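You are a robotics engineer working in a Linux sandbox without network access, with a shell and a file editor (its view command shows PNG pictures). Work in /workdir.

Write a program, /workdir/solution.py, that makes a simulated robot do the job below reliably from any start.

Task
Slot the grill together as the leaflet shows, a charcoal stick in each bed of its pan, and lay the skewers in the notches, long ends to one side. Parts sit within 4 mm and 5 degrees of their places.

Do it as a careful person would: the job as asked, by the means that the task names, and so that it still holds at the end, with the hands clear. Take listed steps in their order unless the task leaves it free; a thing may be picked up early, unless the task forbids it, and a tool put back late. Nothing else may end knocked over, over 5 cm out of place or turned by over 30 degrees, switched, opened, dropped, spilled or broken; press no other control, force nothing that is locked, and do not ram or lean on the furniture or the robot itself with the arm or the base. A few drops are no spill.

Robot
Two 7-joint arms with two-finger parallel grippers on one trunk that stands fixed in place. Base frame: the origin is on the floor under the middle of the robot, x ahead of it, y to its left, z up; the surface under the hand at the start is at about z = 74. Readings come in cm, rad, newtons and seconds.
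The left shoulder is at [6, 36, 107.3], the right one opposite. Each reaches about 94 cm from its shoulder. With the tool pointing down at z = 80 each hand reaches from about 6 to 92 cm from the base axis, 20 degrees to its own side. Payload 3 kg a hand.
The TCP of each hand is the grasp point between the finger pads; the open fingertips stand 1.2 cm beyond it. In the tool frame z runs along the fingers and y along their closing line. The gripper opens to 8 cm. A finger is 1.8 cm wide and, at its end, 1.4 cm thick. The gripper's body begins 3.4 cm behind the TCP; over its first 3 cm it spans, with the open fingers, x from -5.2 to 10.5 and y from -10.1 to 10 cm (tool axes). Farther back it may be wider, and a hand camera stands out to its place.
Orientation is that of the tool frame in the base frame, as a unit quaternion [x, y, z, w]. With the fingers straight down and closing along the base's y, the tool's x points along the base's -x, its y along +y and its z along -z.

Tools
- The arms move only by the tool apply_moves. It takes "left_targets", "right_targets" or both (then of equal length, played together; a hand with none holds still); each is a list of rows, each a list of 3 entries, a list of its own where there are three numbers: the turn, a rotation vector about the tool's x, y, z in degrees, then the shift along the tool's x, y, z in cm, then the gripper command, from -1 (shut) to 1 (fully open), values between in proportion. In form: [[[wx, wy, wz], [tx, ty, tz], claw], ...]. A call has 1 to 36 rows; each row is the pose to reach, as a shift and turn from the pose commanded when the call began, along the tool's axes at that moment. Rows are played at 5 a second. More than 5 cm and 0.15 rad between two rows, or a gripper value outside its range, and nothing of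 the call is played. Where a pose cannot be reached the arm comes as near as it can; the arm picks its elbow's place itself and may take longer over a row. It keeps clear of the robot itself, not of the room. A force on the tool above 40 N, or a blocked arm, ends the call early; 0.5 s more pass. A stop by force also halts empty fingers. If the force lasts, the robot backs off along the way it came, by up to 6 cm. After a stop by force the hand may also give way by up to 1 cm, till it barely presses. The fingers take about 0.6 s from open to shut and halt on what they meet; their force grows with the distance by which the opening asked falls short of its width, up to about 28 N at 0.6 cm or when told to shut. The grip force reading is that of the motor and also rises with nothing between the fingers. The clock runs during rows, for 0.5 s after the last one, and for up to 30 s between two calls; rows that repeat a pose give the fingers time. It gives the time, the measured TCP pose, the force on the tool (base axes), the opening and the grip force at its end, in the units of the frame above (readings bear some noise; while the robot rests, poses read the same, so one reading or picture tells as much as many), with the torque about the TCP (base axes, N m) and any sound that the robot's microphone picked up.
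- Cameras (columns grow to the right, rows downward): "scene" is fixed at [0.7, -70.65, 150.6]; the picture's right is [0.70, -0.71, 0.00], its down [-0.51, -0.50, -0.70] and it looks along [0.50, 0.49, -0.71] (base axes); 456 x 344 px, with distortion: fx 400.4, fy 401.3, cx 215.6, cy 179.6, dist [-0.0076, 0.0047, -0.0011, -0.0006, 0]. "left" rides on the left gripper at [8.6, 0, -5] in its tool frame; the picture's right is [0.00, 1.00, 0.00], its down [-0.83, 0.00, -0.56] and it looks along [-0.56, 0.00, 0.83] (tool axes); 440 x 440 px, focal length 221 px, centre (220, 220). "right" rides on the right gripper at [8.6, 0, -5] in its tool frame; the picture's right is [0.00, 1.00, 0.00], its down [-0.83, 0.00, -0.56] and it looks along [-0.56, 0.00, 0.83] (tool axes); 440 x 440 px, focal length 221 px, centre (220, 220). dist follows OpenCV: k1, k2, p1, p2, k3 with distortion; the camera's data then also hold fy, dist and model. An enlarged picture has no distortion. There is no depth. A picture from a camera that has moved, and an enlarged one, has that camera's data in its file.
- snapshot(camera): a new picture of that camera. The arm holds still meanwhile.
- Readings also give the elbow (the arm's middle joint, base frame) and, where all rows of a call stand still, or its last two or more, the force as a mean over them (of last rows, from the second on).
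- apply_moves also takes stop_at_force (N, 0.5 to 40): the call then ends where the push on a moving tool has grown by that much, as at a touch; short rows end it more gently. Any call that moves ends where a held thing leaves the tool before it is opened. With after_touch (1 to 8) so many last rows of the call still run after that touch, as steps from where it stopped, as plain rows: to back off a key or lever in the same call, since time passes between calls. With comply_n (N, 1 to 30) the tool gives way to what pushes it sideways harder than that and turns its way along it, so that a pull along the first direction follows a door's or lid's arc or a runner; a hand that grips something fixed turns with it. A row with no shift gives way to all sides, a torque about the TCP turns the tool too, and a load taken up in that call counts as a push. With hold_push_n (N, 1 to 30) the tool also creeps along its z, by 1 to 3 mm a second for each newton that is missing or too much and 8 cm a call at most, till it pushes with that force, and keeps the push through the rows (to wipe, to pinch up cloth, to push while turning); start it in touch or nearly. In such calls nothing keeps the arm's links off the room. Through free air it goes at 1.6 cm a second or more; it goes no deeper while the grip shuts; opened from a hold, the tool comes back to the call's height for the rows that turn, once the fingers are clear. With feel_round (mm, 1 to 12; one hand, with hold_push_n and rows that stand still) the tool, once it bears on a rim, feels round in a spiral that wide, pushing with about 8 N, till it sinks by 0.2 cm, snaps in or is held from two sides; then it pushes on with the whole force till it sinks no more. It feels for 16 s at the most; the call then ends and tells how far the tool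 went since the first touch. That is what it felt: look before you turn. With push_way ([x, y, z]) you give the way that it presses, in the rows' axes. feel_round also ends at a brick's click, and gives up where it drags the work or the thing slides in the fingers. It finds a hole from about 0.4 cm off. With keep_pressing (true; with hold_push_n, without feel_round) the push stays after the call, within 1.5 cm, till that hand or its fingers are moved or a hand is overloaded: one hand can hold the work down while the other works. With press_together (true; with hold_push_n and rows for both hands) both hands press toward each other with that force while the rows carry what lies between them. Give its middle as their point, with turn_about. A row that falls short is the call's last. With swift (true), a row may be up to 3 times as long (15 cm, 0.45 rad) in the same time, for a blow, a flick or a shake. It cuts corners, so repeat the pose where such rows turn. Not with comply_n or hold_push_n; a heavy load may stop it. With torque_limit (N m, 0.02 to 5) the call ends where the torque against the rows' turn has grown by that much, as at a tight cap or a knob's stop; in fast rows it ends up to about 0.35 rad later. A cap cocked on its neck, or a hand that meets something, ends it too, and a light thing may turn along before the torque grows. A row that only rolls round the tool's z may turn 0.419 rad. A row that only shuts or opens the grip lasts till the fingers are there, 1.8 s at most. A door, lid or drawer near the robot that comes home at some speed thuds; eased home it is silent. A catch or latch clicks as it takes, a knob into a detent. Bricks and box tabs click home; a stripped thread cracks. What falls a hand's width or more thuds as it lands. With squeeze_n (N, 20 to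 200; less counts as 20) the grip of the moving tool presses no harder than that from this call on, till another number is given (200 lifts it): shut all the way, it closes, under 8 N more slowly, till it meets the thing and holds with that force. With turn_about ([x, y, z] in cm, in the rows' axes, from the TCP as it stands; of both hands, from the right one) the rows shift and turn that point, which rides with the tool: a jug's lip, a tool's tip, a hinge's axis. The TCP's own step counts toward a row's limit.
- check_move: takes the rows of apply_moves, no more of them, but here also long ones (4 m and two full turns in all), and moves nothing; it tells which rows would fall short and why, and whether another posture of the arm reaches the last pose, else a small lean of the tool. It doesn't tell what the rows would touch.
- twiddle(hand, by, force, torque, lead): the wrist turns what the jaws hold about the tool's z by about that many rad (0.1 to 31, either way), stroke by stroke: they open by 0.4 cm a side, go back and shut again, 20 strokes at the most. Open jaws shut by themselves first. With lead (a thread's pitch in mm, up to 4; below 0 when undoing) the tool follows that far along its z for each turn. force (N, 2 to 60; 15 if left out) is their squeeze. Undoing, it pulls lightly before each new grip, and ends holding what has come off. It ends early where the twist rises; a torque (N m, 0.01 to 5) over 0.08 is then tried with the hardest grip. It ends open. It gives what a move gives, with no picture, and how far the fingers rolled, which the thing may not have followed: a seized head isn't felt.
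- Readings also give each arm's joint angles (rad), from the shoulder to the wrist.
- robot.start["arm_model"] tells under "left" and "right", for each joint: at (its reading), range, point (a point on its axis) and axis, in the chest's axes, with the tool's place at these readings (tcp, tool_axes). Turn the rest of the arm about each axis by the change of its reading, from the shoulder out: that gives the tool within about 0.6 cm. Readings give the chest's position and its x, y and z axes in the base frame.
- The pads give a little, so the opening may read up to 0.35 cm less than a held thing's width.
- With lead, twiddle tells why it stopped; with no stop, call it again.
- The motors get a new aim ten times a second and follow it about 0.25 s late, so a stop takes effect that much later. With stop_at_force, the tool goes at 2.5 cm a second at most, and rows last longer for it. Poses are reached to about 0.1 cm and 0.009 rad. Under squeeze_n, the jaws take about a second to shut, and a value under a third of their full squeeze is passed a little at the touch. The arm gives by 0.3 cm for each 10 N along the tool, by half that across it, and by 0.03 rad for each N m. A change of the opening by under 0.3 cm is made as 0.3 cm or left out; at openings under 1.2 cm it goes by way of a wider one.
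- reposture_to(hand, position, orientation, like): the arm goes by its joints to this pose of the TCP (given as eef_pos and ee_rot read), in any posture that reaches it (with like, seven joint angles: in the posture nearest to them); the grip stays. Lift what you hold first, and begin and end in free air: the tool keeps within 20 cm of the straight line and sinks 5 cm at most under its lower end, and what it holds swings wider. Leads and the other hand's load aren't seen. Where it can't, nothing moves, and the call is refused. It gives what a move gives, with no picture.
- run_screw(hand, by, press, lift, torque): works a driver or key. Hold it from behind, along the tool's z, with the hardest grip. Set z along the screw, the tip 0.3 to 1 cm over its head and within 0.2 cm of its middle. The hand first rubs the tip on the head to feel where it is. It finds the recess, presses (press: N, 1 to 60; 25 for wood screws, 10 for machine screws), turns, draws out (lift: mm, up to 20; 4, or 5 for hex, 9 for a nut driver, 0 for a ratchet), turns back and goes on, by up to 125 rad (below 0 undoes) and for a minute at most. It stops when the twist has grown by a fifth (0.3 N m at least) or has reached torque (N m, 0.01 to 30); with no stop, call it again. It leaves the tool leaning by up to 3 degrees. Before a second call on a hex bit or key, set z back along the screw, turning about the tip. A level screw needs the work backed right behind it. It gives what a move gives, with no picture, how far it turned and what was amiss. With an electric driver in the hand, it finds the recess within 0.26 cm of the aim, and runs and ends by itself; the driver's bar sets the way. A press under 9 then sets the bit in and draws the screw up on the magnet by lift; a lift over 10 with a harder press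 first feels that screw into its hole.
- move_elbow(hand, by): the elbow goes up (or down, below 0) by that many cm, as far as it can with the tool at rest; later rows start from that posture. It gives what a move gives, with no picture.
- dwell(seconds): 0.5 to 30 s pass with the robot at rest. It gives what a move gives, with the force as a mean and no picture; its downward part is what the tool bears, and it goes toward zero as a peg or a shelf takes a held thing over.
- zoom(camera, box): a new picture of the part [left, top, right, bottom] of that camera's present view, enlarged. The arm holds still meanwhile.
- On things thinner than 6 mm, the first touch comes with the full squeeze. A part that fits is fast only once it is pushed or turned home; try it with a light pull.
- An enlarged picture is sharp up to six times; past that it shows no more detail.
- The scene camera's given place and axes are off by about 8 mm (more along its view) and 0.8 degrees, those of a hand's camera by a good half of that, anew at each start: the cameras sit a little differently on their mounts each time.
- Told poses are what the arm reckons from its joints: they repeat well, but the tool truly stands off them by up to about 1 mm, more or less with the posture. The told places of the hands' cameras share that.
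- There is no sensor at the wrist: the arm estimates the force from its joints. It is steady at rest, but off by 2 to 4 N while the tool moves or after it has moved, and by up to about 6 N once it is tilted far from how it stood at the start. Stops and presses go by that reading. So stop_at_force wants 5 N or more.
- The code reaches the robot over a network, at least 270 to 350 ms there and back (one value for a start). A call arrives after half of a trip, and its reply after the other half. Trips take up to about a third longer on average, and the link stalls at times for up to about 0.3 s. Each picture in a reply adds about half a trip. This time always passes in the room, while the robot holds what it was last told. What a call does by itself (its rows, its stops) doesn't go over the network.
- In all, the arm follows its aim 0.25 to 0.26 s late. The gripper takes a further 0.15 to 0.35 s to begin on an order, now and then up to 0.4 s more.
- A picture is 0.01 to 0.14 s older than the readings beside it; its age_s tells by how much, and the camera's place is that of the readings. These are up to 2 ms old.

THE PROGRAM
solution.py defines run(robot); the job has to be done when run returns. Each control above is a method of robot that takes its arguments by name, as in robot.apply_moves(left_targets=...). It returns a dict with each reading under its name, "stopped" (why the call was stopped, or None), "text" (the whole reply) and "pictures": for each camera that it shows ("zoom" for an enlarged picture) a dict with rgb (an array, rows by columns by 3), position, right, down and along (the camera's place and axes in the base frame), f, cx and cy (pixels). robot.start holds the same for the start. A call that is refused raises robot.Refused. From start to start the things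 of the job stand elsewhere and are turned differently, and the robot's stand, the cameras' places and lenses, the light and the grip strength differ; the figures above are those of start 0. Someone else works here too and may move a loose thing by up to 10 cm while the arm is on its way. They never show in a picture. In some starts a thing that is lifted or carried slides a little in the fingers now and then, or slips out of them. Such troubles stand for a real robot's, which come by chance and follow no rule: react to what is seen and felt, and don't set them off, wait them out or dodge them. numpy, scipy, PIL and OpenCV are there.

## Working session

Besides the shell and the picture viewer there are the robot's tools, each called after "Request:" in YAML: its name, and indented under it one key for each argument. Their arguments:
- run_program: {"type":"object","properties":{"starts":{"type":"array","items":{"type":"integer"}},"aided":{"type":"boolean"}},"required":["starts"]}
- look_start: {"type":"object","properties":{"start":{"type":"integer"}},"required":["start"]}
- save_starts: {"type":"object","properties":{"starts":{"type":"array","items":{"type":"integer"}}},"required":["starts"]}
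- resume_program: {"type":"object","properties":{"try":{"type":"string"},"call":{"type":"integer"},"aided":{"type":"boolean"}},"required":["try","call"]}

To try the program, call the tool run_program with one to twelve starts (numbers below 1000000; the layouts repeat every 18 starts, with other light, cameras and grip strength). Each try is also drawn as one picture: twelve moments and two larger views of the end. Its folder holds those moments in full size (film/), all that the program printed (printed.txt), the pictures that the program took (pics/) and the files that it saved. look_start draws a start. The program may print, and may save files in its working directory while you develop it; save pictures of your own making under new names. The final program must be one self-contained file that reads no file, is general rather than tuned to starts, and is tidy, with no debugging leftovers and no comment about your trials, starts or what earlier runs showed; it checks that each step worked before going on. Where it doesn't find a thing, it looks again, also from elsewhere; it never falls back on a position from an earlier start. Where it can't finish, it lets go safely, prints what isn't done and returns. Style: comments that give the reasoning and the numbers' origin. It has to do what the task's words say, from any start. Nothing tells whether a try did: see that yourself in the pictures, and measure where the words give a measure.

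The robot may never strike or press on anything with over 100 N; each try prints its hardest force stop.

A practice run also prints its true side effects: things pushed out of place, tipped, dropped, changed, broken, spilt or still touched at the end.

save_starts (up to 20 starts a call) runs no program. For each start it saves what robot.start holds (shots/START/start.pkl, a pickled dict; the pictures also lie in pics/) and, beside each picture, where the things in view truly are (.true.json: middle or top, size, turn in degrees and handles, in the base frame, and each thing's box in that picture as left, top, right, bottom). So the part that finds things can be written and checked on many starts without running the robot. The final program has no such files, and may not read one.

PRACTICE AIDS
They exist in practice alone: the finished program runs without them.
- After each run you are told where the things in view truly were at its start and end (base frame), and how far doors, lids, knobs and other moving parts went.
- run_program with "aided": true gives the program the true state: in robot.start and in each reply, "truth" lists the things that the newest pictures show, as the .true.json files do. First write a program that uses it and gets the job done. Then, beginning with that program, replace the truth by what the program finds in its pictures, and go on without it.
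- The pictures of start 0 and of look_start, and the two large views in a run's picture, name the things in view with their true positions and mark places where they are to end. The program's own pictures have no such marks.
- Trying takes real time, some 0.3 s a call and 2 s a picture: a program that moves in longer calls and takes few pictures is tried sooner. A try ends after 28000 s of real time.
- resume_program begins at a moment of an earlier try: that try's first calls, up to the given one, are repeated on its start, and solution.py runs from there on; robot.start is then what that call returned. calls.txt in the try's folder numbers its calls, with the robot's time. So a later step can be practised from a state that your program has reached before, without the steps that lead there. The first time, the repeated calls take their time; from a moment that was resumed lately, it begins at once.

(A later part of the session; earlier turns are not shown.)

Request:
run_program:
  starts: [0,1,2,3,4,5,6,7,8]

```text
start 0: the program ran to its end; ended at 30 s after 23 calls; force stops 0; side effects: none; picture: runs/008_start0/film.png
truly, at the start (base frame, cm): grill base middle [55.5, -15.0, 76.0], turned -90.0 degrees; grill end plate middle [51.7, 8.4, 79.8], turned -83.0 degrees; notched side plate middle [50.7, 16.3, 78.6], turned 7.0 degrees; grill end plate middle [52.2, 4.4, 79.8], turned -83.0 degrees; notched side plate middle [51.2, 12.3, 78.6], turned 7.0 degrees; charcoal pan middle [40.6, -14.1, 75.2], turned -96.0 degrees; charcoal stick middle [32.0, 13.5, 75.5], turned 11.0 degrees; charcoal stick middle [60.0, 35.5, 75.5], turned -92.0 degrees; charcoal stick middle [53.6, 24.1, 75.5], turned -108.0 degrees; charcoal stick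 middle [76.9, 0.3, 75.5], turned 138.0 degrees; pork skewer middle [35.0, -48.5, 76.1], turned -3.0 degrees; pork skewer middle [53.4, -33.1, 75.1], turned -90.0 degrees; pork skewer middle [43.5, -49.0, 76.1], turned -3.0 degrees; pork skewer middle [29.6, -17.8, 75.1], turned 171.0 degrees; pork skewer middle [52.1, -49.5, 76.1], turned -3.0 degrees; pork skewer middle [56.4, -49.7, 76.1], turned -3.0 degrees
truly, at the end (base frame, cm): grill base middle [55.5, -15.0, 76.0], turned -90.0 degrees; grill end plate middle [51.7, 8.4, 79.8], turned -83.0 degrees; notched side plate middle [50.7, 16.3, 78.6], turned 7.0 degrees; grill end plate middle [52.2, 4.4, 79.8], turned -83.0 degrees; notched side plate middle [51.2, 12.3, 78.6], turned 7.0 degrees; charcoal pan middle [40.6, -14.1, 75.2], turned -96.0 degrees; charcoal stick middle [32.0, 13.5, 75.5], turned 11.0 degrees; charcoal stick middle [60.0, 35.5, 75.5], turned -92.0 degrees; charcoal stick middle [53.6, 24.1, 75.5], turned -108.0 degrees; charcoal stick middle [76.9, 0.3, 75.5], turned 138.0 degrees; pork skewer middle [35.0, -48.5, 76.1], turned -3.0 degrees; pork skewer middle [53.4, -33.1, 75.1], turned -90.0 degrees; pork skewer middle [43.5, -49.0, 76.1], turned -3.0 degrees; pork skewer middle [29.6, -17.8, 75.1], turned 171.0 degrees; pork skewer middle [52.1, -49.5, 76.1], turned -3.0 degrees; pork skewer middle [56.4, -49.7, 76.1], turned -3.0 degrees

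start 1: the program ran to its end; ended at 28 s after 23 calls; force stops 0; side effects: none; picture: runs/008_start1/film.png
truly, at the start (base frame, cm): grill base middle [67.6, -4.0, 76.0], turned -85.0 degrees; grill end plate middle [57.5, 20.7, 79.8], turned -86.0 degrees; notched side plate middle [56.9, 28.7, 78.6], turned 4.0 degrees; grill end plate middle [57.8, 16.7, 79.8], turned -86.0 degrees; notched side plate middle [57.2, 24.7, 78.6], turned 4.0 degrees; charcoal pan middle [47.3, -1.7, 75.2], turned -107.0 degrees; charcoal stick middle [82.9, 39.3, 75.5], turned 84.0 degrees; charcoal stick middle [86.3, 5.7, 75.5], turned -47.0 degrees; charcoal stick middle [46.6, 39.2, 75.5], turned -47.0 degrees; charcoal stick middle [78.3, 17.7, 75.5], turned 18.0 degrees; pork skewer middle [45.1, -36.9, 76.1], turned 4.0 degrees; pork skewer middle [49.3, -36.6, 76.1], turned 4.0 degrees; pork skewer middle [53.6, -36.2, 76.1], turned 4.0 degrees; pork skewer middle [57.9, -35.9, 76.1], turned 4.0 degrees; pork skewer middle [62.2, -35.6, 76.1], turned 4.0 degrees; pork skewer middle [66.5, -35.3, 76.1], turned 4.0 degrees
truly, at the end (base frame, cm): grill base middle [67.6, -4.0, 76.0], turned -85.0 degrees; grill end plate middle [57.5, 20.7, 79.8], turned -86.0 degrees; notched side plate middle [56.9, 28.7, 78.6], turned 4.0 degrees; grill end plate middle [57.8, 16.7, 79.8], turned -86.0 degrees; notched side plate middle [57.2, 24.7, 78.6], turned 4.0 degrees; charcoal pan middle [47.3, -1.7, 75.2], turned -107.0 degrees; charcoal stick middle [82.9, 39.3, 75.5], turned 84.0 degrees; charcoal stick middle [86.3, 5.7, 75.5], turned -47.0 degrees; charcoal stick middle [46.6, 39.2, 75.5], turned -47.0 degrees; charcoal stick middle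 [78.3, 17.7, 75.5], turned 18.0 degrees; pork skewer middle [45.1, -36.9, 76.1], turned 4.0 degrees; pork skewer middle [49.3, -36.6, 76.1], turned 4.0 degrees; pork skewer middle [53.6, -36.2, 76.1], turned 4.0 degrees; pork skewer middle [57.9, -35.9, 76.1], turned 4.0 degrees; pork skewer middle [62.2, -35.6, 76.1], turned 4.0 degrees; pork skewer middle [66.5, -35.3, 76.1], turned 4.0 degrees

start 2: the program ran to its end; ended at 30 s after 23 calls; force stops 0; side effects: none; picture: runs/008_start2/film.png
truly, at the start (base frame, cm): grill base middle [65.2, -9.0, 76.0], turned -84.0 degrees; grill end plate middle [59.1, 14.8, 79.8], turned -94.0 degrees; notched side plate middle [59.6, 22.7, 78.6], turned -4.0 degrees; grill end plate middle [58.8, 10.8, 79.8], turned -94.0 degrees; notched side plate middle [59.3, 18.8, 78.6], turned -4.0 degrees; charcoal pan middle [48.7, -9.2, 75.2], turned 83.0 degrees; charcoal stick middle [79.3, 30.7, 75.5], turned 45.0 degrees; charcoal stick middle [43.6, 11.1, 75.5], turned -139.0 degrees; charcoal stick middle [57.0, 32.1, 75.5], turned -3.0 degrees; charcoal stick middle [82.3, 18.4, 75.5], turned 13.0 degrees; pork skewer middle [48.0, -39.9, 76.1], turned -5.0 degrees; pork skewer middle [42.2, -38.2, 75.1], turned 178.0 degrees; pork skewer middle [56.6, -40.7, 76.1], turned -5.0 degrees; pork skewer middle [60.8, -41.1, 76.1], turned -5.0 degrees; pork skewer middle [65.1, -41.5, 76.1], turned -5.0 degrees; pork skewer middle [69.4, -41.9, 76.1], turned -5.0 degrees
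truly, at the end (base frame, cm): grill base middle [65.2, -9.0, 76.0], turned -84.0 degrees; grill end plate middle [59.1, 14.8, 79.8], turned -94.0 degrees; notched side plate middle [59.6, 22.7, 78.6], turned -4.0 degrees; grill end plate middle [58.8, 10.8, 79.8], turned -94.0 degrees; notched side plate middle [59.3, 18.8, 78.6], turned -4.0 degrees; charcoal pan middle [48.7, -9.2, 75.2], turned 83.0 degrees; charcoal stick middle [79.3, 30.7, 75.5], turned 45.0 degrees; charcoal stick middle [43.6, 11.1, 75.5], turned -139.0 degrees; charcoal stick middle [57.0, 32.1, 75.5], turned -3.0 degrees; charcoal stick middle [82.3, 18.4, 75.5], turned 13.0 degrees; pork skewer middle [48.0, -39.9, 76.1], turned -5.0 degrees; pork skewer middle [42.2, -38.2, 75.1], turned 178.0 degrees; pork skewer middle [56.6, -40.7, 76.1], turned -5.0 degrees; pork skewer middle [60.8, -41.1, 76.1], turned -5.0 degrees; pork skewer middle [65.1, -41.5, 76.1], turned -5.0 degrees; pork skewer middle [69.4, -41.9, 76.1], turned -5.0 degrees

start 3: the program ran to its end; ended at 30 s after 23 calls; force stops 0; side effects: none; picture: runs/008_start3/film.png
truly, at the start (base frame, cm): grill base middle [62.7, 3.8, 76.0], turned -91.0 degrees; grill end plate middle [57.0, 33.1, 79.8], turned -105.0 degrees; notched side plate middle [59.2, 40.8, 78.6], turned -15.0 degrees; grill end plate middle [56.0, 29.2, 79.8], turned -105.0 degrees; notched side plate middle [58.1, 36.9, 78.6], turned -15.0 degrees; charcoal pan middle [47.6, 6.2, 75.2], turned -93.0 degrees; charcoal stick middle [43.1, 25.0, 75.5], turned -66.0 degrees; charcoal stick middle [64.7, 55.9, 75.5], turned -164.0 degrees; charcoal stick middle [81.3, 19.0, 75.5], turned 144.0 degrees; charcoal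 stick middle [70.9, 27.0, 75.5], turned 169.0 degrees; pork skewer middle [42.7, -28.7, 75.2], turned 81.0 degrees; pork skewer middle [51.6, -27.3, 76.1], turned 3.0 degrees; pork skewer middle [55.9, -27.1, 76.1], turned 3.0 degrees; pork skewer middle [60.2, -26.9, 76.1], turned 3.0 degrees; pork skewer middle [64.5, -26.7, 76.1], turned 3.0 degrees; pork skewer middle [68.8, -26.5, 76.1], turned 3.0 degrees
truly, at the end (base frame, cm): grill base middle [62.7, 3.8, 76.0], turned -91.0 degrees; grill end plate middle [57.0, 33.1, 79.8], turned -105.0 degrees; notched side plate middle [59.2, 40.8, 78.6], turned -15.0 degrees; grill end plate middle [56.0, 29.2, 79.8], turned -105.0 degrees; notched side plate middle [58.1, 36.9, 78.6], turned -15.0 degrees; charcoal pan middle [47.6, 6.2, 75.2], turned -93.0 degrees; charcoal stick middle [43.1, 25.0, 75.5], turned -66.0 degrees; charcoal stick middle [64.7, 55.9, 75.5], turned -164.0 degrees; charcoal stick middle [81.3, 19.0, 75.5], turned 144.0 degrees; charcoal stick middle [70.9, 27.0, 75.5], turned 169.0 degrees; pork skewer middle [42.7, -28.7, 75.2], turned 81.0 degrees; pork skewer middle [51.6, -27.3, 76.1], turned 3.0 degrees; pork skewer middle [55.9, -27.1, 76.1], turned 3.0 degrees; pork skewer middle [60.2, -26.9, 76.1], turned 3.0 degrees; pork skewer middle [64.5, -26.7, 76.1], turned 3.0 degrees; pork skewer middle [68.8, -26.5, 76.1], turned 3.0 degrees

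start 4: the program ran to its end; ended at 32 s after 23 calls; force stops 0; side effects: none; picture: runs/008_start4/film.png
truly, at the start (base frame, cm): grill base middle [54.9, -3.5, 76.0], turned -83.0 degrees; grill end plate middle [48.1, 21.1, 79.8], turned -96.0 degrees; notched side plate middle [48.9, 29.0, 78.6], turned -6.0 degrees; grill end plate middle [47.6, 17.1, 79.8], turned -96.0 degrees; notched side plate middle [48.5, 25.1, 78.6], turned -6.0 degrees; charcoal pan middle [39.4, -5.8, 75.2], turned -90.0 degrees; charcoal stick middle [60.4, 36.6, 75.5], turned -90.0 degrees; charcoal stick middle [38.3, 42.0, 75.5], turned -173.0 degrees; charcoal stick middle [49.9, 44.1, 75.5], turned 149.0 degrees; charcoal stick middle [70.2, 2.4, 75.5], turned -130.0 degrees; pork skewer middle [30.7, -25.2, 75.1], turned 178.0 degrees; pork skewer middle [41.0, -39.6, 76.1], turned -174.0 degrees; pork skewer middle [45.7, -39.6, 76.1], turned 2.0 degrees; pork skewer middle [50.0, -39.4, 76.1], turned 2.0 degrees; pork skewer middle [50.0, -23.9, 75.1], turned 83.0 degrees; pork skewer middle [58.6, -39.1, 76.1], turned 2.0 degrees
truly, at the end (base frame, cm): grill base middle [54.9, -3.5, 76.0], turned -83.0 degrees; grill end plate middle [48.1, 21.1, 79.8], turned -96.0 degrees; notched side plate middle [48.9, 29.0, 78.6], turned -6.0 degrees; grill end plate middle [47.6, 17.1, 79.8], turned -96.0 degrees; notched side plate middle [48.5, 25.1, 78.6], turned -6.0 degrees; charcoal pan middle [39.4, -5.8, 75.2], turned -90.0 degrees; charcoal stick middle [60.4, 36.6, 75.5], turned -90.0 degrees; charcoal stick middle [38.3, 42.0, 75.5], turned -173.0 degrees; charcoal stick middle [49.9, 44.1, 75.5], turned 149.0 degrees; charcoal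 stick middle [70.2, 2.4, 75.5], turned -130.0 degrees; pork skewer middle [30.7, -25.2, 75.1], turned 178.0 degrees; pork skewer middle [41.0, -39.6, 76.1], turned -174.0 degrees; pork skewer middle [45.7, -39.6, 76.1], turned 2.0 degrees; pork skewer middle [50.0, -39.4, 76.1], turned 2.0 degrees; pork skewer middle [50.0, -23.9, 75.1], turned 83.0 degrees; pork skewer middle [58.6, -39.1, 76.1], turned 2.0 degrees

start 5: the program ran to its end; ended at 32 s after 23 calls; force stops 0; side effects: none; picture: runs/008_start5/film.png
truly, at the start (base frame, cm): grill base middle [69.7, -2.1, 76.0], turned 95.0 degrees; grill end plate middle [58.1, 26.4, 79.8], turned -94.0 degrees; notched side plate middle [58.7, 34.4, 78.6], turned -4.0 degrees; grill end plate middle [57.8, 22.4, 79.8], turned -94.0 degrees; notched side plate middle [58.4, 30.4, 78.6], turned -4.0 degrees; charcoal pan middle [47.2, -3.2, 75.2], turned -91.0 degrees; charcoal stick middle [78.9, 30.6, 75.5], turned -127.0 degrees; charcoal stick middle [49.7, 16.0, 75.5], turned 91.0 degrees; charcoal stick middle [67.1, 47.5, 75.5], turned 158.0 degrees; charcoal stick middle [52.5, 50.8, 75.5], turned -153.0 degrees; pork skewer middle [42.0, -30.4, 75.2], turned 75.0 degrees; pork skewer middle [50.2, -32.5, 76.1], turned -5.0 degrees; pork skewer middle [54.5, -27.5, 76.1], turned -2.0 degrees; pork skewer middle [58.8, -33.2, 76.1], turned -5.0 degrees; pork skewer middle [63.1, -33.5, 76.1], turned -5.0 degrees; pork skewer middle [67.4, -33.8, 76.1], turned -5.0 degrees
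truly, at the end (base frame, cm): grill base middle [69.7, -2.1, 76.0], turned 95.0 degrees; grill end plate middle [58.1, 26.4, 79.8], turned -94.0 degrees; notched side plate middle [58.7, 34.4, 78.6], turned -4.0 degrees; grill end plate middle [57.8, 22.4, 79.8], turned -94.0 degrees; notched side plate middle [58.4, 30.4, 78.6], turned -4.0 degrees; charcoal pan middle [47.2, -3.2, 75.2], turned -91.0 degrees; charcoal stick middle [78.9, 30.6, 75.5], turned -127.0 degrees; charcoal stick middle [49.7, 16.0, 75.5], turned 91.0 degrees; charcoal stick middle [67.1, 47.5, 75.5], turned 158.0 degrees; charcoal stick middle [52.5, 50.8, 75.5], turned -153.0 degrees; pork skewer middle [42.0, -30.4, 75.2], turned 75.0 degrees; pork skewer middle [50.2, -32.5, 76.1], turned -5.0 degrees; pork skewer middle [54.5, -27.5, 76.1], turned -2.0 degrees; pork skewer middle [58.8, -33.2, 76.1], turned -5.0 degrees; pork skewer middle [63.1, -33.5, 76.1], turned -5.0 degrees; pork skewer middle [67.4, -33.8, 76.1], turned -5.0 degrees

start 6: the program ran to its end; ended at 34 s after 23 calls; force stops 0; side effects: none; picture: runs/008_start6/film.png
truly, at the start (base frame, cm): grill base middle [75.1, -11.6, 76.0], turned -179.0 degrees; grill end plate middle [61.7, 10.3, 79.8], turned -92.0 degrees; notched side plate middle [62.0, 18.3, 78.6], turned -2.0 degrees; grill end plate middle [61.6, 6.3, 79.8], turned -92.0 degrees; notched side plate middle [61.9, 14.3, 78.6], turned -2.0 degrees; charcoal pan middle [48.9, -13.6, 75.2], turned -94.0 degrees; charcoal stick middle [44.4, 9.5, 75.5], turned 90.0 degrees; charcoal stick middle [61.2, 31.5, 75.5], turned -24.0 degrees; charcoal stick middle [83.2, 4.5, 75.5], turned -137.0 degrees; charcoal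 stick middle [89.2, 25.4, 75.5], turned -2.0 degrees; pork skewer middle [48.1, -52.2, 76.1], turned 13.0 degrees; pork skewer middle [52.3, -51.2, 76.1], turned 13.0 degrees; pork skewer middle [56.5, -50.3, 76.1], turned 13.0 degrees; pork skewer middle [60.7, -49.3, 76.1], turned 13.0 degrees; pork skewer middle [69.8, -29.6, 75.1], turned 67.0 degrees; pork skewer middle [69.1, -47.4, 76.1], turned 13.0 degrees
truly, at the end (base frame, cm): grill base middle [75.1, -11.6, 76.0], turned -179.0 degrees; grill end plate middle [61.7, 10.3, 79.8], turned -92.0 degrees; notched side plate middle [62.0, 18.3, 78.6], turned -2.0 degrees; grill end plate middle [61.6, 6.3, 79.8], turned -92.0 degrees; notched side plate middle [61.9, 14.3, 78.6], turned -2.0 degrees; charcoal pan middle [48.9, -13.6, 75.2], turned -94.0 degrees; charcoal stick middle [44.4, 9.5, 75.5], turned 90.0 degrees; charcoal stick middle [61.2, 31.5, 75.5], turned -24.0 degrees; charcoal stick middle [83.2, 4.5, 75.5], turned -137.0 degrees; charcoal stick middle [89.2, 25.4, 75.5], turned -2.0 degrees; pork skewer middle [48.1, -52.2, 76.1], turned 13.0 degrees; pork skewer middle [52.3, -51.2, 76.1], turned 13.0 degrees; pork skewer middle [56.5, -50.3, 76.1], turned 13.0 degrees; pork skewer middle [60.7, -49.3, 76.1], turned 13.0 degrees; pork skewer middle [69.8, -29.6, 75.1], turned 67.0 degrees; pork skewer middle [69.1, -47.4, 76.1], turned 13.0 degrees

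start 7: the program ran to its end; ended at 30 s after 23 calls; force stops 0; side effects: none; picture: runs/008_start7/film.png
truly, at the start (base frame, cm): grill base middle [65.5, 2.4, 76.0], turned -87.0 degrees; grill end plate middle [58.9, 29.8, 79.8], turned -95.0 degrees; notched side plate middle [59.6, 37.8, 78.6], turned -5.0 degrees; grill end plate middle [58.6, 25.8, 79.8], turned -95.0 degrees; notched side plate middle [59.3, 33.8, 78.6], turned -5.0 degrees; charcoal pan middle [47.6, 3.1, 75.2], turned 75.0 degrees; charcoal stick middle [45.6, 49.7, 75.5], turned 39.0 degrees; charcoal stick middle [43.2, 22.8, 75.5], turned 173.0 degrees; charcoal stick middle [62.3, 52.5, 75.5], turned 53.0 degrees; charcoal stick middle [81.5, 12.2, 75.5], turned 66.0 degrees; pork skewer middle [49.2, -31.8, 76.1], turned 4.0 degrees; pork skewer middle [53.5, -31.5, 76.1], turned 4.0 degrees; pork skewer middle [57.8, -31.3, 76.1], turned 4.0 degrees; pork skewer middle [62.1, -31.0, 76.1], turned 4.0 degrees; pork skewer middle [66.4, -30.7, 76.1], turned 4.0 degrees; pork skewer middle [70.6, -30.4, 76.1], turned 4.0 degrees
truly, at the end (base frame, cm): grill base middle [65.5, 2.4, 76.0], turned -87.0 degrees; grill end plate middle [58.9, 29.8, 79.8], turned -95.0 degrees; notched side plate middle [59.6, 37.8, 78.6], turned -5.0 degrees; grill end plate middle [58.6, 25.8, 79.8], turned -95.0 degrees; notched side plate middle [59.3, 33.8, 78.6], turned -5.0 degrees; charcoal pan middle [47.6, 3.1, 75.2], turned 75.0 degrees; charcoal stick middle [45.6, 49.7, 75.5], turned 39.0 degrees; charcoal stick middle [43.2, 22.8, 75.5], turned 173.0 degrees; charcoal stick middle [62.3, 52.5, 75.5], turned 53.0 degrees; charcoal stick middle [81.5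, 12.2, 75.5], turned 66.0 degrees; pork skewer middle [49.2, -31.8, 76.1], turned 4.0 degrees; pork skewer middle [53.5, -31.5, 76.1], turned 4.0 degrees; pork skewer middle [57.8, -31.3, 76.1], turned 4.0 degrees; pork skewer middle [62.1, -31.0, 76.1], turned 4.0 degrees; pork skewer middle [66.4, -30.7, 76.1], turned 4.0 degrees; pork skewer middle [70.6, -30.4, 76.1], turned 4.0 degrees

start 8: the program ran to its end; ended at 28 s after 23 calls; force stops 0; side effects: none; picture: runs/008_start8/film.png
truly, at the start (base frame, cm): grill base middle [67.0, -7.7, 76.0], turned -169.0 degrees; grill end plate middle [51.4, 11.8, 79.8], turned -89.0 degrees; notched side plate middle [51.3, 19.8, 78.6], turned 1.0 degrees; grill end plate middle [51.5, 7.8, 79.8], turned -89.0 degrees; notched side plate middle [51.4, 15.8, 78.6], turned 1.0 degrees; charcoal pan middle [33.0, -13.6, 75.2], turned -88.0 degrees; charcoal stick middle [42.7, 31.6, 75.5], turned -85.0 degrees; charcoal stick middle [42.9, -5.8, 75.5], turned -40.0 degrees; charcoal stick middle [80.3, 17.5, 75.5], turned 38.0 degrees; charcoal stick middle [67.1, 9.4, 75.5], turned 177.0 degrees; pork skewer middle [38.7, -50.5, 76.1], turned 9.0 degrees; pork skewer middle [43.0, -49.8, 76.1], turned 9.0 degrees; pork skewer middle [47.2, -49.1, 76.1], turned 9.0 degrees; pork skewer middle [53.4, -47.3, 76.1], turned 5.0 degrees; pork skewer middle [42.5, -23.8, 75.1], turned 178.0 degrees; pork skewer middle [60.0, -47.1, 76.1], turned 9.0 degrees
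truly, at the end (base frame, cm): grill base middle [67.0, -7.7, 76.0], turned -169.0 degrees; grill end plate middle [51.4, 11.8, 79.8], turned -89.0 degrees; notched side plate middle [51.3, 19.8, 78.6], turned 1.0 degrees; grill end plate middle [51.5, 7.8, 79.8], turned -89.0 degrees; notched side plate middle [51.4, 15.8, 78.6], turned 1.0 degrees; charcoal pan middle [33.0, -13.6, 75.2], turned -88.0 degrees; charcoal stick middle [42.7, 31.6, 75.5], turned -85.0 degrees; charcoal stick middle [42.9, -5.8, 75.5], turned -40.0 degrees; charcoal stick middle [80.3, 17.5, 75.5], turned 38.0 degrees; charcoal stick middle [67.1, 9.4, 75.5], turned 177.0 degrees; pork skewer middle [38.7, -50.5, 76.1], turned 9.0 degrees; pork skewer middle [43.0, -49.8, 76.1], turned 9.0 degrees; pork skewer middle [47.2, -49.1, 76.1], turned 9.0 degrees; pork skewer middle [53.4, -47.3, 76.1], turned 5.0 degrees; pork skewer middle [42.5, -23.8, 75.1], turned 178.0 degrees; pork skewer middle [60.0, -47.1, 76.1], turned 9.0 degrees
```

Request:
run_program:
  starts: [9,10,11,12,13,14,15,16,17]

```text
start 9: the program ran to its end; ended at 32 s after 23 calls; force stops 0; side effects: none; picture: runs/009_start9/film.png
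truly, at the start (base frame, cm): grill base middle [75.5, 5.0, 76.0], turned -90.0 degrees; grill end plate middle [63.8, 28.7, 79.8], turned -97.0 degrees; notched side plate middle [64.8, 36.6, 78.6], turned -7.0 degrees; grill end plate middle [63.4, 24.7, 79.8], turned -97.0 degrees; notched side plate middle [64.3, 32.7, 78.6], turned -7.0 degrees; charcoal pan middle [56.8, 4.4, 75.2], turned -70.0 degrees; charcoal stick middle [64.8, 44.7, 75.5], turned -134.0 degrees; charcoal stick middle [85.4, 26.7, 75.5], turned 38.0 degrees; charcoal stick middle [68.5, 55.9, 75.5], turned -87.0 degrees; charcoal stick middle [86.4, 43.7, 75.5], turned -148.0 degrees; pork skewer middle [54.3, -26.8, 76.1], turned 170.0 degrees; pork skewer middle [60.6, -25.8, 76.1], turned -11.0 degrees; pork skewer middle [64.8, -26.6, 76.1], turned -11.0 degrees; pork skewer middle [69.0, -27.4, 76.1], turned -11.0 degrees; pork skewer middle [73.2, -28.3, 76.1], turned -11.0 degrees; pork skewer middle [77.7, -26.3, 76.1], turned -12.0 degrees
truly, at the end (base frame, cm): grill base middle [75.5, 5.0, 76.0], turned -90.0 degrees; grill end plate middle [63.8, 28.7, 79.8], turned -97.0 degrees; notched side plate middle [64.8, 36.6, 78.6], turned -7.0 degrees; grill end plate middle [63.4, 24.7, 79.8], turned -97.0 degrees; notched side plate middle [64.3, 32.7, 78.6], turned -7.0 degrees; charcoal pan middle [56.8, 4.4, 75.2], turned -70.0 degrees; charcoal stick middle [64.8, 44.7, 75.5], turned -134.0 degrees; charcoal stick middle [85.4, 26.7, 75.5], turned 38.0 degrees; charcoal stick middle [68.5, 55.9, 75.5], turned -87.0 degrees; charcoal stick middle [86.4, 43.7, 75.5], turned -148.0 degrees; pork skewer middle [54.3, -26.8, 76.1], turned 170.0 degrees; pork skewer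 middle [60.6, -25.8, 76.1], turned -11.0 degrees; pork skewer middle [64.8, -26.6, 76.1], turned -11.0 degrees; pork skewer middle [69.0, -27.4, 76.1], turned -11.0 degrees; pork skewer middle [73.2, -28.3, 76.1], turned -11.0 degrees; pork skewer middle [77.7, -26.3, 76.1], turned -12.0 degrees

start 10: the program ran to its end; ended at 34 s after 23 calls; force stops 0; side effects: none; picture: runs/009_start10/film.png
truly, at the start (base frame, cm): grill base middle [63.6, -10.2, 76.0], turned -85.0 degrees; grill end plate middle [68.3, 14.2, 79.8], turned -94.0 degrees; notched side plate middle [68.9, 22.2, 78.6], turned -4.0 degrees; grill end plate middle [68.0, 10.2, 79.8], turned -94.0 degrees; notched side plate middle [68.6, 18.2, 78.6], turned -4.0 degrees; charcoal pan middle [47.2, -5.9, 75.2], turned -87.0 degrees; charcoal stick middle [44.8, 21.7, 75.5], turned 124.0 degrees; charcoal stick middle [43.3, 12.6, 75.5], turned -109.0 degrees; charcoal stick middle [53.7, 36.6, 75.5], turned 133.0 degrees; charcoal stick middle [79.9, 32.8, 75.5], turned 177.0 degrees; pork skewer middle [49.2, -45.6, 76.1], turned 0.0 degrees; pork skewer middle [53.5, -45.6, 76.1], turned 0.0 degrees; pork skewer middle [42.7, -40.7, 75.1], turned -174.0 degrees; pork skewer middle [62.1, -45.5, 76.1], turned 0.0 degrees; pork skewer middle [66.4, -45.5, 76.1], turned 0.0 degrees; pork skewer middle [79.7, -14.4, 75.1], turned -173.0 degrees
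truly, at the end (base frame, cm): grill base middle [63.6, -10.2, 76.0], turned -85.0 degrees; grill end plate middle [68.3, 14.2, 79.8], turned -94.0 degrees; notched side plate middle [68.9, 22.2, 78.6], turned -4.0 degrees; grill end plate middle [68.0, 10.2, 79.8], turned -94.0 degrees; notched side plate middle [68.6, 18.2, 78.6], turned -4.0 degrees; charcoal pan middle [47.2, -5.9, 75.2], turned -87.0 degrees; charcoal stick middle [44.8, 21.7, 75.5], turned 124.0 degrees; charcoal stick middle [43.3, 12.6, 75.5], turned -109.0 degrees; charcoal stick middle [53.7, 36.6, 75.5], turned 133.0 degrees; charcoal stick middle [79.9, 32.8, 75.5], turned 177.0 degrees; pork skewer middle [49.2, -45.6, 76.1], turned 0.0 degrees; pork skewer middle [53.5, -45.6, 76.1], turned 0.0 degrees; pork skewer middle [42.7, -40.7, 75.1], turned -174.0 degrees; pork skewer middle [62.1, -45.5, 76.1], turned 0.0 degrees; pork skewer middle [66.4, -45.5, 76.1], turned 0.0 degrees; pork skewer middle [79.7, -14.4, 75.1], turned -173.0 degrees

start 11: the program ran to its end; ended at 32 s after 23 calls; force stops 0; side effects: none; picture: runs/009_start11/film.png
truly, at the start (base frame, cm): grill base middle [58.1, -1.1, 76.0], turned -85.0 degrees; grill end plate middle [55.0, 22.7, 79.8], turned -89.0 degrees; notched side plate middle [54.9, 30.7, 78.6], turned 1.0 degrees; grill end plate middle [55.1, 18.7, 79.8], turned -89.0 degrees; notched side plate middle [54.9, 26.7, 78.6], turned 1.0 degrees; charcoal pan middle [40.0, 0.6, 75.2], turned 80.0 degrees; charcoal stick middle [42.8, 38.3, 75.5], turned 110.0 degrees; charcoal stick middle [66.2, 44.2, 75.5], turned -118.0 degrees; charcoal stick middle [33.8, 41.1, 75.5], turned 134.0 degrees; charcoal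 stick middle [53.1, 38.5, 75.5], turned 99.0 degrees; pork skewer middle [31.3, -24.7, 75.1], turned -1.0 degrees; pork skewer middle [41.4, -30.9, 76.1], turned -2.0 degrees; pork skewer middle [45.7, -31.0, 76.1], turned -2.0 degrees; pork skewer middle [50.0, -31.2, 76.1], turned -2.0 degrees; pork skewer middle [54.2, -31.3, 76.1], turned -2.0 degrees; pork skewer middle [58.5, -31.5, 76.1], turned -2.0 degrees
truly, at the end (base frame, cm): grill base middle [58.1, -1.1, 76.0], turned -85.0 degrees; grill end plate middle [55.0, 22.7, 79.8], turned -89.0 degrees; notched side plate middle [54.9, 30.7, 78.6], turned 1.0 degrees; grill end plate middle [55.1, 18.7, 79.8], turned -89.0 degrees; notched side plate middle [54.9, 26.7, 78.6], turned 1.0 degrees; charcoal pan middle [40.0, 0.6, 75.2], turned 80.0 degrees; charcoal stick middle [42.8, 38.3, 75.5], turned 110.0 degrees; charcoal stick middle [66.2, 44.2, 75.5], turned -118.0 degrees; charcoal stick middle [33.8, 41.1, 75.5], turned 134.0 degrees; charcoal stick middle [53.1, 38.5, 75.5], turned 99.0 degrees; pork skewer middle [31.3, -24.7, 75.1], turned -1.0 degrees; pork skewer middle [41.4, -30.9, 76.1], turned -2.0 degrees; pork skewer middle [45.7, -31.0, 76.1], turned -2.0 degrees; pork skewer middle [50.0, -31.2, 76.1], turned -2.0 degrees; pork skewer middle [54.2, -31.3, 76.1], turned -2.0 degrees; pork skewer middle [58.5, -31.5, 76.1], turned -2.0 degrees

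start 12: the program ran to its end; ended at 33 s after 23 calls; force stops 0; side effects: none; picture: runs/009_start12/film.png
truly, at the start (base frame, cm): grill base middle [55.5, 2.5, 76.0], turned -88.0 degrees; grill end plate middle [44.6, 30.2, 79.8], turned -93.0 degrees; notched side plate middle [45.0, 38.2, 78.6], turned -3.0 degrees; grill end plate middle [44.4, 26.2, 79.8], turned -93.0 degrees; notched side plate middle [44.8, 34.2, 78.6], turned -3.0 degrees; charcoal pan middle [39.9, 6.8, 75.2], turned -87.0 degrees; charcoal stick middle [36.1, 47.6, 75.5], turned -116.0 degrees; charcoal stick middle [73.7, 25.5, 75.5], turned 76.0 degrees; charcoal stick middle [52.8, 49.8, 75.5], turned 85.0 degrees; charcoal stick middle [68.7, 50.4, 75.5], turned 95.0 degrees; pork skewer middle [30.3, -29.7, 75.1], turned 4.0 degrees; pork skewer middle [41.9, -26.1, 76.1], turned -3.0 degrees; pork skewer middle [46.2, -26.3, 76.1], turned -3.0 degrees; pork skewer middle [50.5, -26.5, 76.1], turned -3.0 degrees; pork skewer middle [54.8, -26.8, 76.1], turned -3.0 degrees; pork skewer middle [59.1, -27.0, 76.1], turned -3.0 degrees
truly, at the end (base frame, cm): grill base middle [55.5, 2.5, 76.0], turned -88.0 degrees; grill end plate middle [44.6, 30.2, 79.8], turned -93.0 degrees; notched side plate middle [45.0, 38.2, 78.6], turned -3.0 degrees; grill end plate middle [44.4, 26.2, 79.8], turned -93.0 degrees; notched side plate middle [44.8, 34.2, 78.6], turned -3.0 degrees; charcoal pan middle [39.9, 6.8, 75.2], turned -87.0 degrees; charcoal stick middle [36.1, 47.6, 75.5], turned -116.0 degrees; charcoal stick middle [73.7, 25.5, 75.5], turned 76.0 degrees; charcoal stick middle [52.8, 49.8, 75.5], turned 85.0 degrees; charcoal stick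 middle [68.7, 50.4, 75.5], turned 95.0 degrees; pork skewer middle [30.3, -29.7, 75.1], turned 4.0 degrees; pork skewer middle [41.9, -26.1, 76.1], turned -3.0 degrees; pork skewer middle [46.2, -26.3, 76.1], turned -3.0 degrees; pork skewer middle [50.5, -26.5, 76.1], turned -3.0 degrees; pork skewer middle [54.8, -26.8, 76.1], turned -3.0 degrees; pork skewer middle [59.1, -27.0, 76.1], turned -3.0 degrees

start 13: the program ran to its end; ended at 28 s after 23 calls; force stops 0; side effects: none; picture: runs/009_start13/film.png
truly, at the start (base frame, cm): grill base middle [65.5, -15.0, 76.0], turned -90.0 degrees; grill end plate middle [60.0, 10.0, 79.8], turned -90.0 degrees; notched side plate middle [60.0, 18.0, 78.6], turned 0.0 degrees; grill end plate middle [60.0, 6.0, 79.8], turned -90.0 degrees; notched side plate middle [60.0, 14.0, 78.6], turned 0.0 degrees; charcoal pan middle [49.0, -15.0, 75.2], turned -90.0 degrees; charcoal stick middle [71.2, 5.2, 75.5], turned 12.0 degrees; charcoal stick middle [74.7, 32.0, 75.5], turned -116.0 degrees; charcoal stick middle [45.2, 25.1, 75.5], turned -51.0 degrees; charcoal stick middle [60.3, 32.9, 75.5], turned 77.0 degrees; pork skewer middle [40.1, -42.9, 75.1], turned 20.0 degrees; pork skewer middle [50.9, -45.2, 76.1], turned 0.0 degrees; pork skewer middle [55.2, -45.2, 76.1], turned 0.0 degrees; pork skewer middle [59.5, -45.2, 76.1], turned 0.0 degrees; pork skewer middle [63.8, -45.2, 76.1], turned 0.0 degrees; pork skewer middle [68.1, -45.2, 76.1], turned 0.0 degrees
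truly, at the end (base frame, cm): grill base middle [65.5, -15.0, 76.0], turned -90.0 degrees; grill end plate middle [60.0, 10.0, 79.8], turned -90.0 degrees; notched side plate middle [60.0, 18.0, 78.6], turned 0.0 degrees; grill end plate middle [60.0, 6.0, 79.8], turned -90.0 degrees; notched side plate middle [60.0, 14.0, 78.6], turned 0.0 degrees; charcoal pan middle [49.0, -15.0, 75.2], turned -90.0 degrees; charcoal stick middle [71.2, 5.2, 75.5], turned 12.0 degrees; charcoal stick middle [74.7, 32.0, 75.5], turned -116.0 degrees; charcoal stick middle [45.2, 25.1, 75.5], turned -51.0 degrees; charcoal stick middle [60.3, 32.9, 75.5], turned 77.0 degrees; pork skewer middle [40.1, -42.9, 75.1], turned 20.0 degrees; pork skewer middle [50.9, -45.2, 76.1], turned 0.0 degrees; pork skewer middle [55.2, -45.2, 76.1], turned 0.0 degrees; pork skewer middle [59.5, -45.2, 76.1], turned 0.0 degrees; pork skewer middle [63.8, -45.2, 76.1], turned 0.0 degrees; pork skewer middle [68.1, -45.2, 76.1], turned 0.0 degrees

start 14: the program ran to its end; ended at 30 s after 23 calls; force stops 0; side effects: none; picture: runs/009_start14/film.png
truly, at the start (base frame, cm): grill base middle [54.1, -11.2, 76.0], turned -91.0 degrees; grill end plate middle [49.0, 14.4, 79.8], turned -90.0 degrees; notched side plate middle [49.0, 22.4, 78.6], turned 0.0 degrees; grill end plate middle [49.0, 10.4, 79.8], turned -90.0 degrees; notched side plate middle [49.0, 18.4, 78.6], turned 0.0 degrees; charcoal pan middle [39.0, -9.7, 75.2], turned -89.0 degrees; charcoal stick middle [32.0, 33.7, 75.5], turned 89.0 degrees; charcoal stick middle [51.7, 34.6, 75.5], turned 47.0 degrees; charcoal stick middle [35.3, 12.6, 75.5], turned -146.0 degrees; charcoal stick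 middle [72.1, 27.1, 75.5], turned -33.0 degrees; pork skewer middle [35.0, -42.2, 76.1], turned 6.0 degrees; pork skewer middle [39.3, -41.8, 76.1], turned 6.0 degrees; pork skewer middle [43.6, -41.4, 76.1], turned 6.0 degrees; pork skewer middle [67.6, -28.5, 75.1], turned 176.0 degrees; pork skewer middle [51.9, -42.6, 76.1], turned 8.0 degrees; pork skewer middle [56.4, -40.1, 76.1], turned 6.0 degrees
truly, at the end (base frame, cm): grill base middle [54.1, -11.2, 76.0], turned -91.0 degrees; grill end plate middle [49.0, 14.4, 79.8], turned -90.0 degrees; notched side plate middle [49.0, 22.4, 78.6], turned 0.0 degrees; grill end plate middle [49.0, 10.4, 79.8], turned -90.0 degrees; notched side plate middle [49.0, 18.4, 78.6], turned 0.0 degrees; charcoal pan middle [39.0, -9.7, 75.2], turned -89.0 degrees; charcoal stick middle [32.0, 33.7, 75.5], turned 89.0 degrees; charcoal stick middle [51.7, 34.6, 75.5], turned 47.0 degrees; charcoal stick middle [35.3, 12.6, 75.5], turned -146.0 degrees; charcoal stick middle [72.1, 27.1, 75.5], turned -33.0 degrees; pork skewer middle [35.0, -42.2, 76.1], turned 6.0 degrees; pork skewer middle [39.3, -41.8, 76.1], turned 6.0 degrees; pork skewer middle [43.6, -41.4, 76.1], turned 6.0 degrees; pork skewer middle [67.6, -28.5, 75.1], turned 176.0 degrees; pork skewer middle [51.9, -42.6, 76.1], turned 8.0 degrees; pork skewer middle [56.4, -40.1, 76.1], turned 6.0 degrees

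start 15: the program ran to its end; ended at 31 s after 23 calls; force stops 0; side effects: none; picture: runs/009_start15/film.png
truly, at the start (base frame, cm): grill base middle [73.3, 1.8, 76.0], turned -94.0 degrees; grill end plate middle [67.6, 25.9, 79.8], turned -94.0 degrees; notched side plate middle [68.2, 33.9, 78.6], turned -4.0 degrees; grill end plate middle [67.3, 21.9, 79.8], turned -94.0 degrees; notched side plate middle [67.9, 29.9, 78.6], turned -4.0 degrees; charcoal pan middle [55.7, 0.4, 75.2], turned -106.0 degrees; charcoal stick middle [58.2, 43.8, 75.5], turned 65.0 degrees; charcoal stick middle [92.6, 18.0, 75.5], turned 123.0 degrees; charcoal stick middle [93.6, 36.2, 75.5], turned 133.0 degrees; charcoal stick middle [88.3, 47.8, 75.5], turned -2.0 degrees; pork skewer middle [54.9, -31.6, 76.1], turned -2.0 degrees; pork skewer middle [59.2, -31.7, 76.1], turned -2.0 degrees; pork skewer middle [63.5, -31.9, 76.1], turned -2.0 degrees; pork skewer middle [67.8, -32.0, 76.1], turned -2.0 degrees; pork skewer middle [72.1, -32.1, 76.1], turned -2.0 degrees; pork skewer middle [76.4, -32.3, 76.1], turned -2.0 degrees
truly, at the end (base frame, cm): grill base middle [73.3, 1.8, 76.0], turned -94.0 degrees; grill end plate middle [67.6, 25.9, 79.8], turned -94.0 degrees; notched side plate middle [68.2, 33.9, 78.6], turned -4.0 degrees; grill end plate middle [67.3, 21.9, 79.8], turned -94.0 degrees; notched side plate middle [67.9, 29.9, 78.6], turned -4.0 degrees; charcoal pan middle [55.7, 0.4, 75.2], turned -106.0 degrees; charcoal stick middle [58.2, 43.8, 75.5], turned 65.0 degrees; charcoal stick middle [92.6, 18.0, 75.5], turned 123.0 degrees; charcoal stick middle [93.6, 36.2, 75.5], turned 133.0 degrees; charcoal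 stick middle [88.3, 47.8, 75.5], turned -2.0 degrees; pork skewer middle [54.9, -31.6, 76.1], turned -2.0 degrees; pork skewer middle [59.2, -31.7, 76.1], turned -2.0 degrees; pork skewer middle [63.5, -31.9, 76.1], turned -2.0 degrees; pork skewer middle [67.8, -32.0, 76.1], turned -2.0 degrees; pork skewer middle [72.1, -32.1, 76.1], turned -2.0 degrees; pork skewer middle [76.4, -32.3, 76.1], turned -2.0 degrees

start 16: the program ran to its end; ended at 29 s after 23 calls; force stops 0; side effects: none; picture: runs/009_start16/film.png
truly, at the start (base frame, cm): grill base middle [69.2, -6.7, 76.0], turned -88.0 degrees; grill end plate middle [56.8, 16.7, 79.8], turned -91.0 degrees; notched side plate middle [56.9, 24.7, 78.6], turned -1.0 degrees; grill end plate middle [56.8, 12.7, 79.8], turned -91.0 degrees; notched side plate middle [56.9, 20.7, 78.6], turned -1.0 degrees; charcoal pan middle [47.2, -7.7, 75.2], turned 97.0 degrees; charcoal stick middle [58.5, 36.0, 75.5], turned 73.0 degrees; charcoal stick middle [80.0, 32.8, 75.5], turned 97.0 degrees; charcoal stick middle [71.1, 33.7, 75.5], turned 45.0 degrees; charcoal stick middle [85.8, 3.5, 75.5], turned 86.0 degrees; pork skewer middle [40.6, -36.5, 75.3], turned 74.0 degrees; pork skewer middle [49.7, -39.2, 76.1], turned 9.0 degrees; pork skewer middle [53.9, -38.6, 76.1], turned 9.0 degrees; pork skewer middle [58.2, -37.9, 76.1], turned 9.0 degrees; pork skewer middle [62.5, -37.3, 76.1], turned 9.0 degrees; pork skewer middle [66.7, -36.6, 76.1], turned 9.0 degrees
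truly, at the end (base frame, cm): grill base middle [69.2, -6.7, 76.0], turned -88.0 degrees; grill end plate middle [56.8, 16.7, 79.8], turned -91.0 degrees; notched side plate middle [56.9, 24.7, 78.6], turned -1.0 degrees; grill end plate middle [56.8, 12.7, 79.8], turned -91.0 degrees; notched side plate middle [56.9, 20.7, 78.6], turned -1.0 degrees; charcoal pan middle [47.2, -7.7, 75.2], turned 97.0 degrees; charcoal stick middle [58.5, 36.0, 75.5], turned 73.0 degrees; charcoal stick middle [80.0, 32.8, 75.5], turned 97.0 degrees; charcoal stick middle [71.1, 33.7, 75.5], turned 45.0 degrees; charcoal stick middle [85.8, 3.5, 75.5], turned 86.0 degrees; pork skewer middle [40.6, -36.5, 75.3], turned 74.0 degrees; pork skewer middle [49.7, -39.2, 76.1], turned 9.0 degrees; pork skewer middle [53.9, -38.6, 76.1], turned 9.0 degrees; pork skewer middle [58.2, -37.9, 76.1], turned 9.0 degrees; pork skewer middle [62.5, -37.3, 76.1], turned 9.0 degrees; pork skewer middle [66.7, -36.6, 76.1], turned 9.0 degrees

start 17: the program ran to its end; ended at 33 s after 23 calls; force stops 0; side effects: none; picture: runs/009_start17/film.png
truly, at the start (base frame, cm): grill base middle [74.2, -0.3, 76.0], turned -174.0 degrees; grill end plate middle [59.3, 19.3, 79.8], turned -89.0 degrees; notched side plate middle [59.1, 27.3, 78.6], turned 1.0 degrees; grill end plate middle [59.4, 15.3, 79.8], turned -89.0 degrees; notched side plate middle [59.2, 23.3, 78.6], turned 1.0 degrees; charcoal pan middle [62.3, -18.9, 75.2], turned 172.0 degrees; charcoal stick middle [64.8, 38.6, 75.5], turned 154.0 degrees; charcoal stick middle [47.9, -4.6, 75.5], turned -21.0 degrees; charcoal stick middle [84.6, 16.8, 75.5], turned 55.0 degrees; charcoal stick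 middle [72.4, 15.7, 75.5], turned 117.0 degrees; pork skewer middle [40.8, -41.2, 75.1], turned 13.0 degrees; pork skewer middle [51.1, -43.6, 76.1], turned -1.0 degrees; pork skewer middle [55.4, -43.6, 76.1], turned -1.0 degrees; pork skewer middle [59.7, -43.7, 76.1], turned -1.0 degrees; pork skewer middle [64.0, -43.8, 76.1], turned -1.0 degrees; pork skewer middle [68.3, -43.9, 76.1], turned -1.0 degrees
truly, at the end (base frame, cm): grill base middle [74.2, -0.3, 76.0], turned -174.0 degrees; grill end plate middle [59.3, 19.3, 79.8], turned -89.0 degrees; notched side plate middle [59.1, 27.3, 78.6], turned 1.0 degrees; grill end plate middle [59.4, 15.3, 79.8], turned -89.0 degrees; notched side plate middle [59.2, 23.3, 78.6], turned 1.0 degrees; charcoal pan middle [62.3, -18.9, 75.2], turned 172.0 degrees; charcoal stick middle [64.8, 38.6, 75.5], turned 154.0 degrees; charcoal stick middle [47.9, -4.6, 75.5], turned -21.0 degrees; charcoal stick middle [84.6, 16.8, 75.5], turned 55.0 degrees; charcoal stick middle [72.4, 15.7, 75.5], turned 117.0 degrees; pork skewer middle [40.8, -41.2, 75.1], turned 13.0 degrees; pork skewer middle [51.1, -43.6, 76.1], turned -1.0 degrees; pork skewer middle [55.4, -43.6, 76.1], turned -1.0 degrees; pork skewer middle [59.7, -43.7, 76.1], turned -1.0 degrees; pork skewer middle [64.0, -43.8, 76.1], turned -1.0 degrees; pork skewer middle [68.3, -43.9, 76.1], turned -1.0 degrees
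```

```bash
cd /workdir; cat > dev/sv.py <<'E'
import sys,pickle,glob,numpy as np,cv2
from PIL import Image
def load(k):
    return {e[0]:e for e in pickle.load(open(glob.glob(f'/workdir/runs/00[89]_start{k}/pics.pkl')[0],'rb'))}
if __name__=='__main__':
    out,cols,tags=sys.argv[1],int(sys.argv[2]),sys.argv[3].split(','); ims=[]
    for k in sys.argv[4:]:
        L=load(k)
        for t in tags:
            im=np.ascontiguousarray(L[t][2]['rgb'][::-1,::-1]); cv2.putText(im,k+' '+t,(5,15),0,.5,(255,0,255),1); ims.append(Image.fromarray(im))
    W=Image.new('RGB',(440*cols,440*((len(ims)+cols-1)//cols)))
    for k,i in enumerate(ims): W.paste(i,(440*(k%cols),440*(k//cols)))
    W.save(out)
E
python dev/sv.py pics/a.png 3 Al,Cl,Ar,Dl,Br,Dr 10; cat runs/008_start0/log.txt | cut -c1-200
```

```text
t1 r [ 50. -45. 108.] err [-0.08 -0.06 -0.04] [ 0.11 -0.11 -0.  ]  F [1.8, 1.2, 0.2] op 8.01 0.1 
t4 l [ 51.01  30.   109.94] err [-0.05 -0.01  0.05] [-0.1  -0.3   0.13]  F [2.3, -1.6, 0.3] op 8.01 0.1 
t8 l [ 77.01  28.   109.94] err [-0.74  0.08 -0.06] [ 0.13 -0.07  0.1 ]  F [-0.5, -1.0, 1.0] op 0.0 18.7 ['left hand out of reach, approached as far as the arm can: row 6 (row 6: the arm is stretched;
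t12 l [ 58.37   2.   109.36] err [-0.09  0.    0.09] [ 0.25 -0.3   0.07]  F [1.3, -0.2, 0.8] op 7.92 0.1 
t16 l [ 45.75  44.25 106.27] err [ 0.12 -0.   -0.03] [-0.05  0.11 -0.32]  F [-0.5, -0.8, 2.9] op 7.92 0.1 
t18 r [ 51.01 -30.   109.94] err [-0.05  0.03 -0.03] [-0.21 -0.18  0.14]  F [-0.9, -0.5, -0.1] op 8.01 0.1 
t22 r [ 77.01 -28.   109.94] err [-0.69 -0.03  0.1 ] [ 0.13 -0.41  0.1 ]  F [-0.1, -0.1, 0.2] op 0.0 21.8 ['right hand out of reach, approached as far as the arm can: row 6 (row 6: the arm is stretche
t26 r [ 58.37  -2.   109.36] err [-0.04 -0.02 -0.14] [-0.4   0.39 -0.28]  F [-0.5, -0.5, -1.1] op 7.92 0.0 
t30 r [ 45.75 -44.25 106.27] err [-0.07  0.07  0.12] [-0.24  0.48 -0.19]  F [1.5, -0.7, 2.3] op 7.92 0.2 
```

View /workdir/pics/a.png

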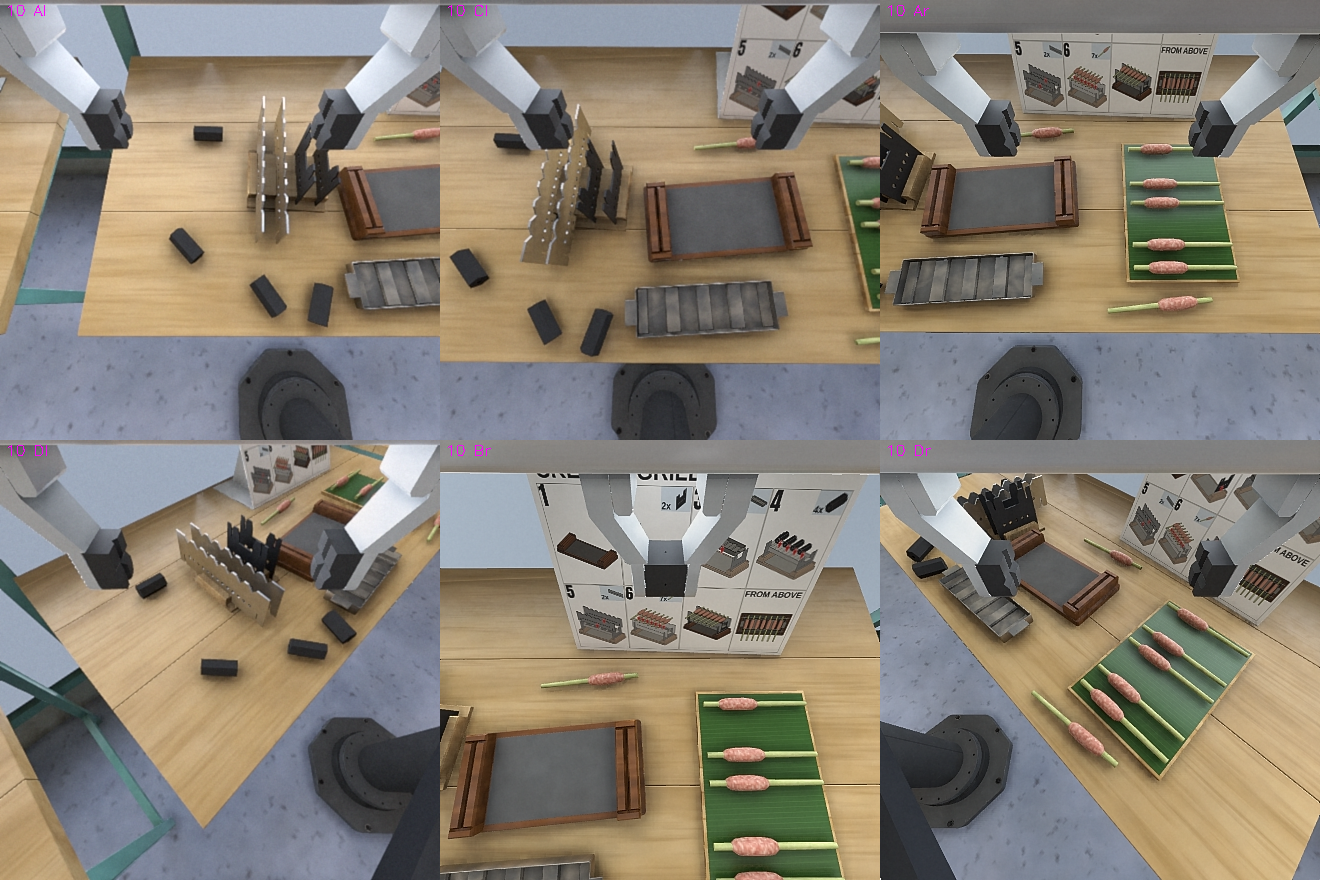

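```bash
cd /workdir; python - <<'E'
import sys; sys.path.insert(0,'dev')
from sv import *
ims=[]
for k in range(18):
    L=load(k)
    for t in ('Al','Ar') if 0 else ('Cl' if k%2 else 'Cr',):
        im=np.ascontiguousarray(L[t][2]['rgb'][::-1,::-1][20:420]); im=cv2.resize(im,(330,300),interpolation=cv2.INTER_AREA); cv2.putText(im,f'{k} {t}',(5,15),0,.5,(255,0,255),1); ims.append(im)
ims+=[ims[0]*0]*2
Image.fromarray(np.vstack([np.hstack(ims[i:i+4]) for i in range(0,20,4)])).save('pics/a.png')
E
```

```text
(no output)
```

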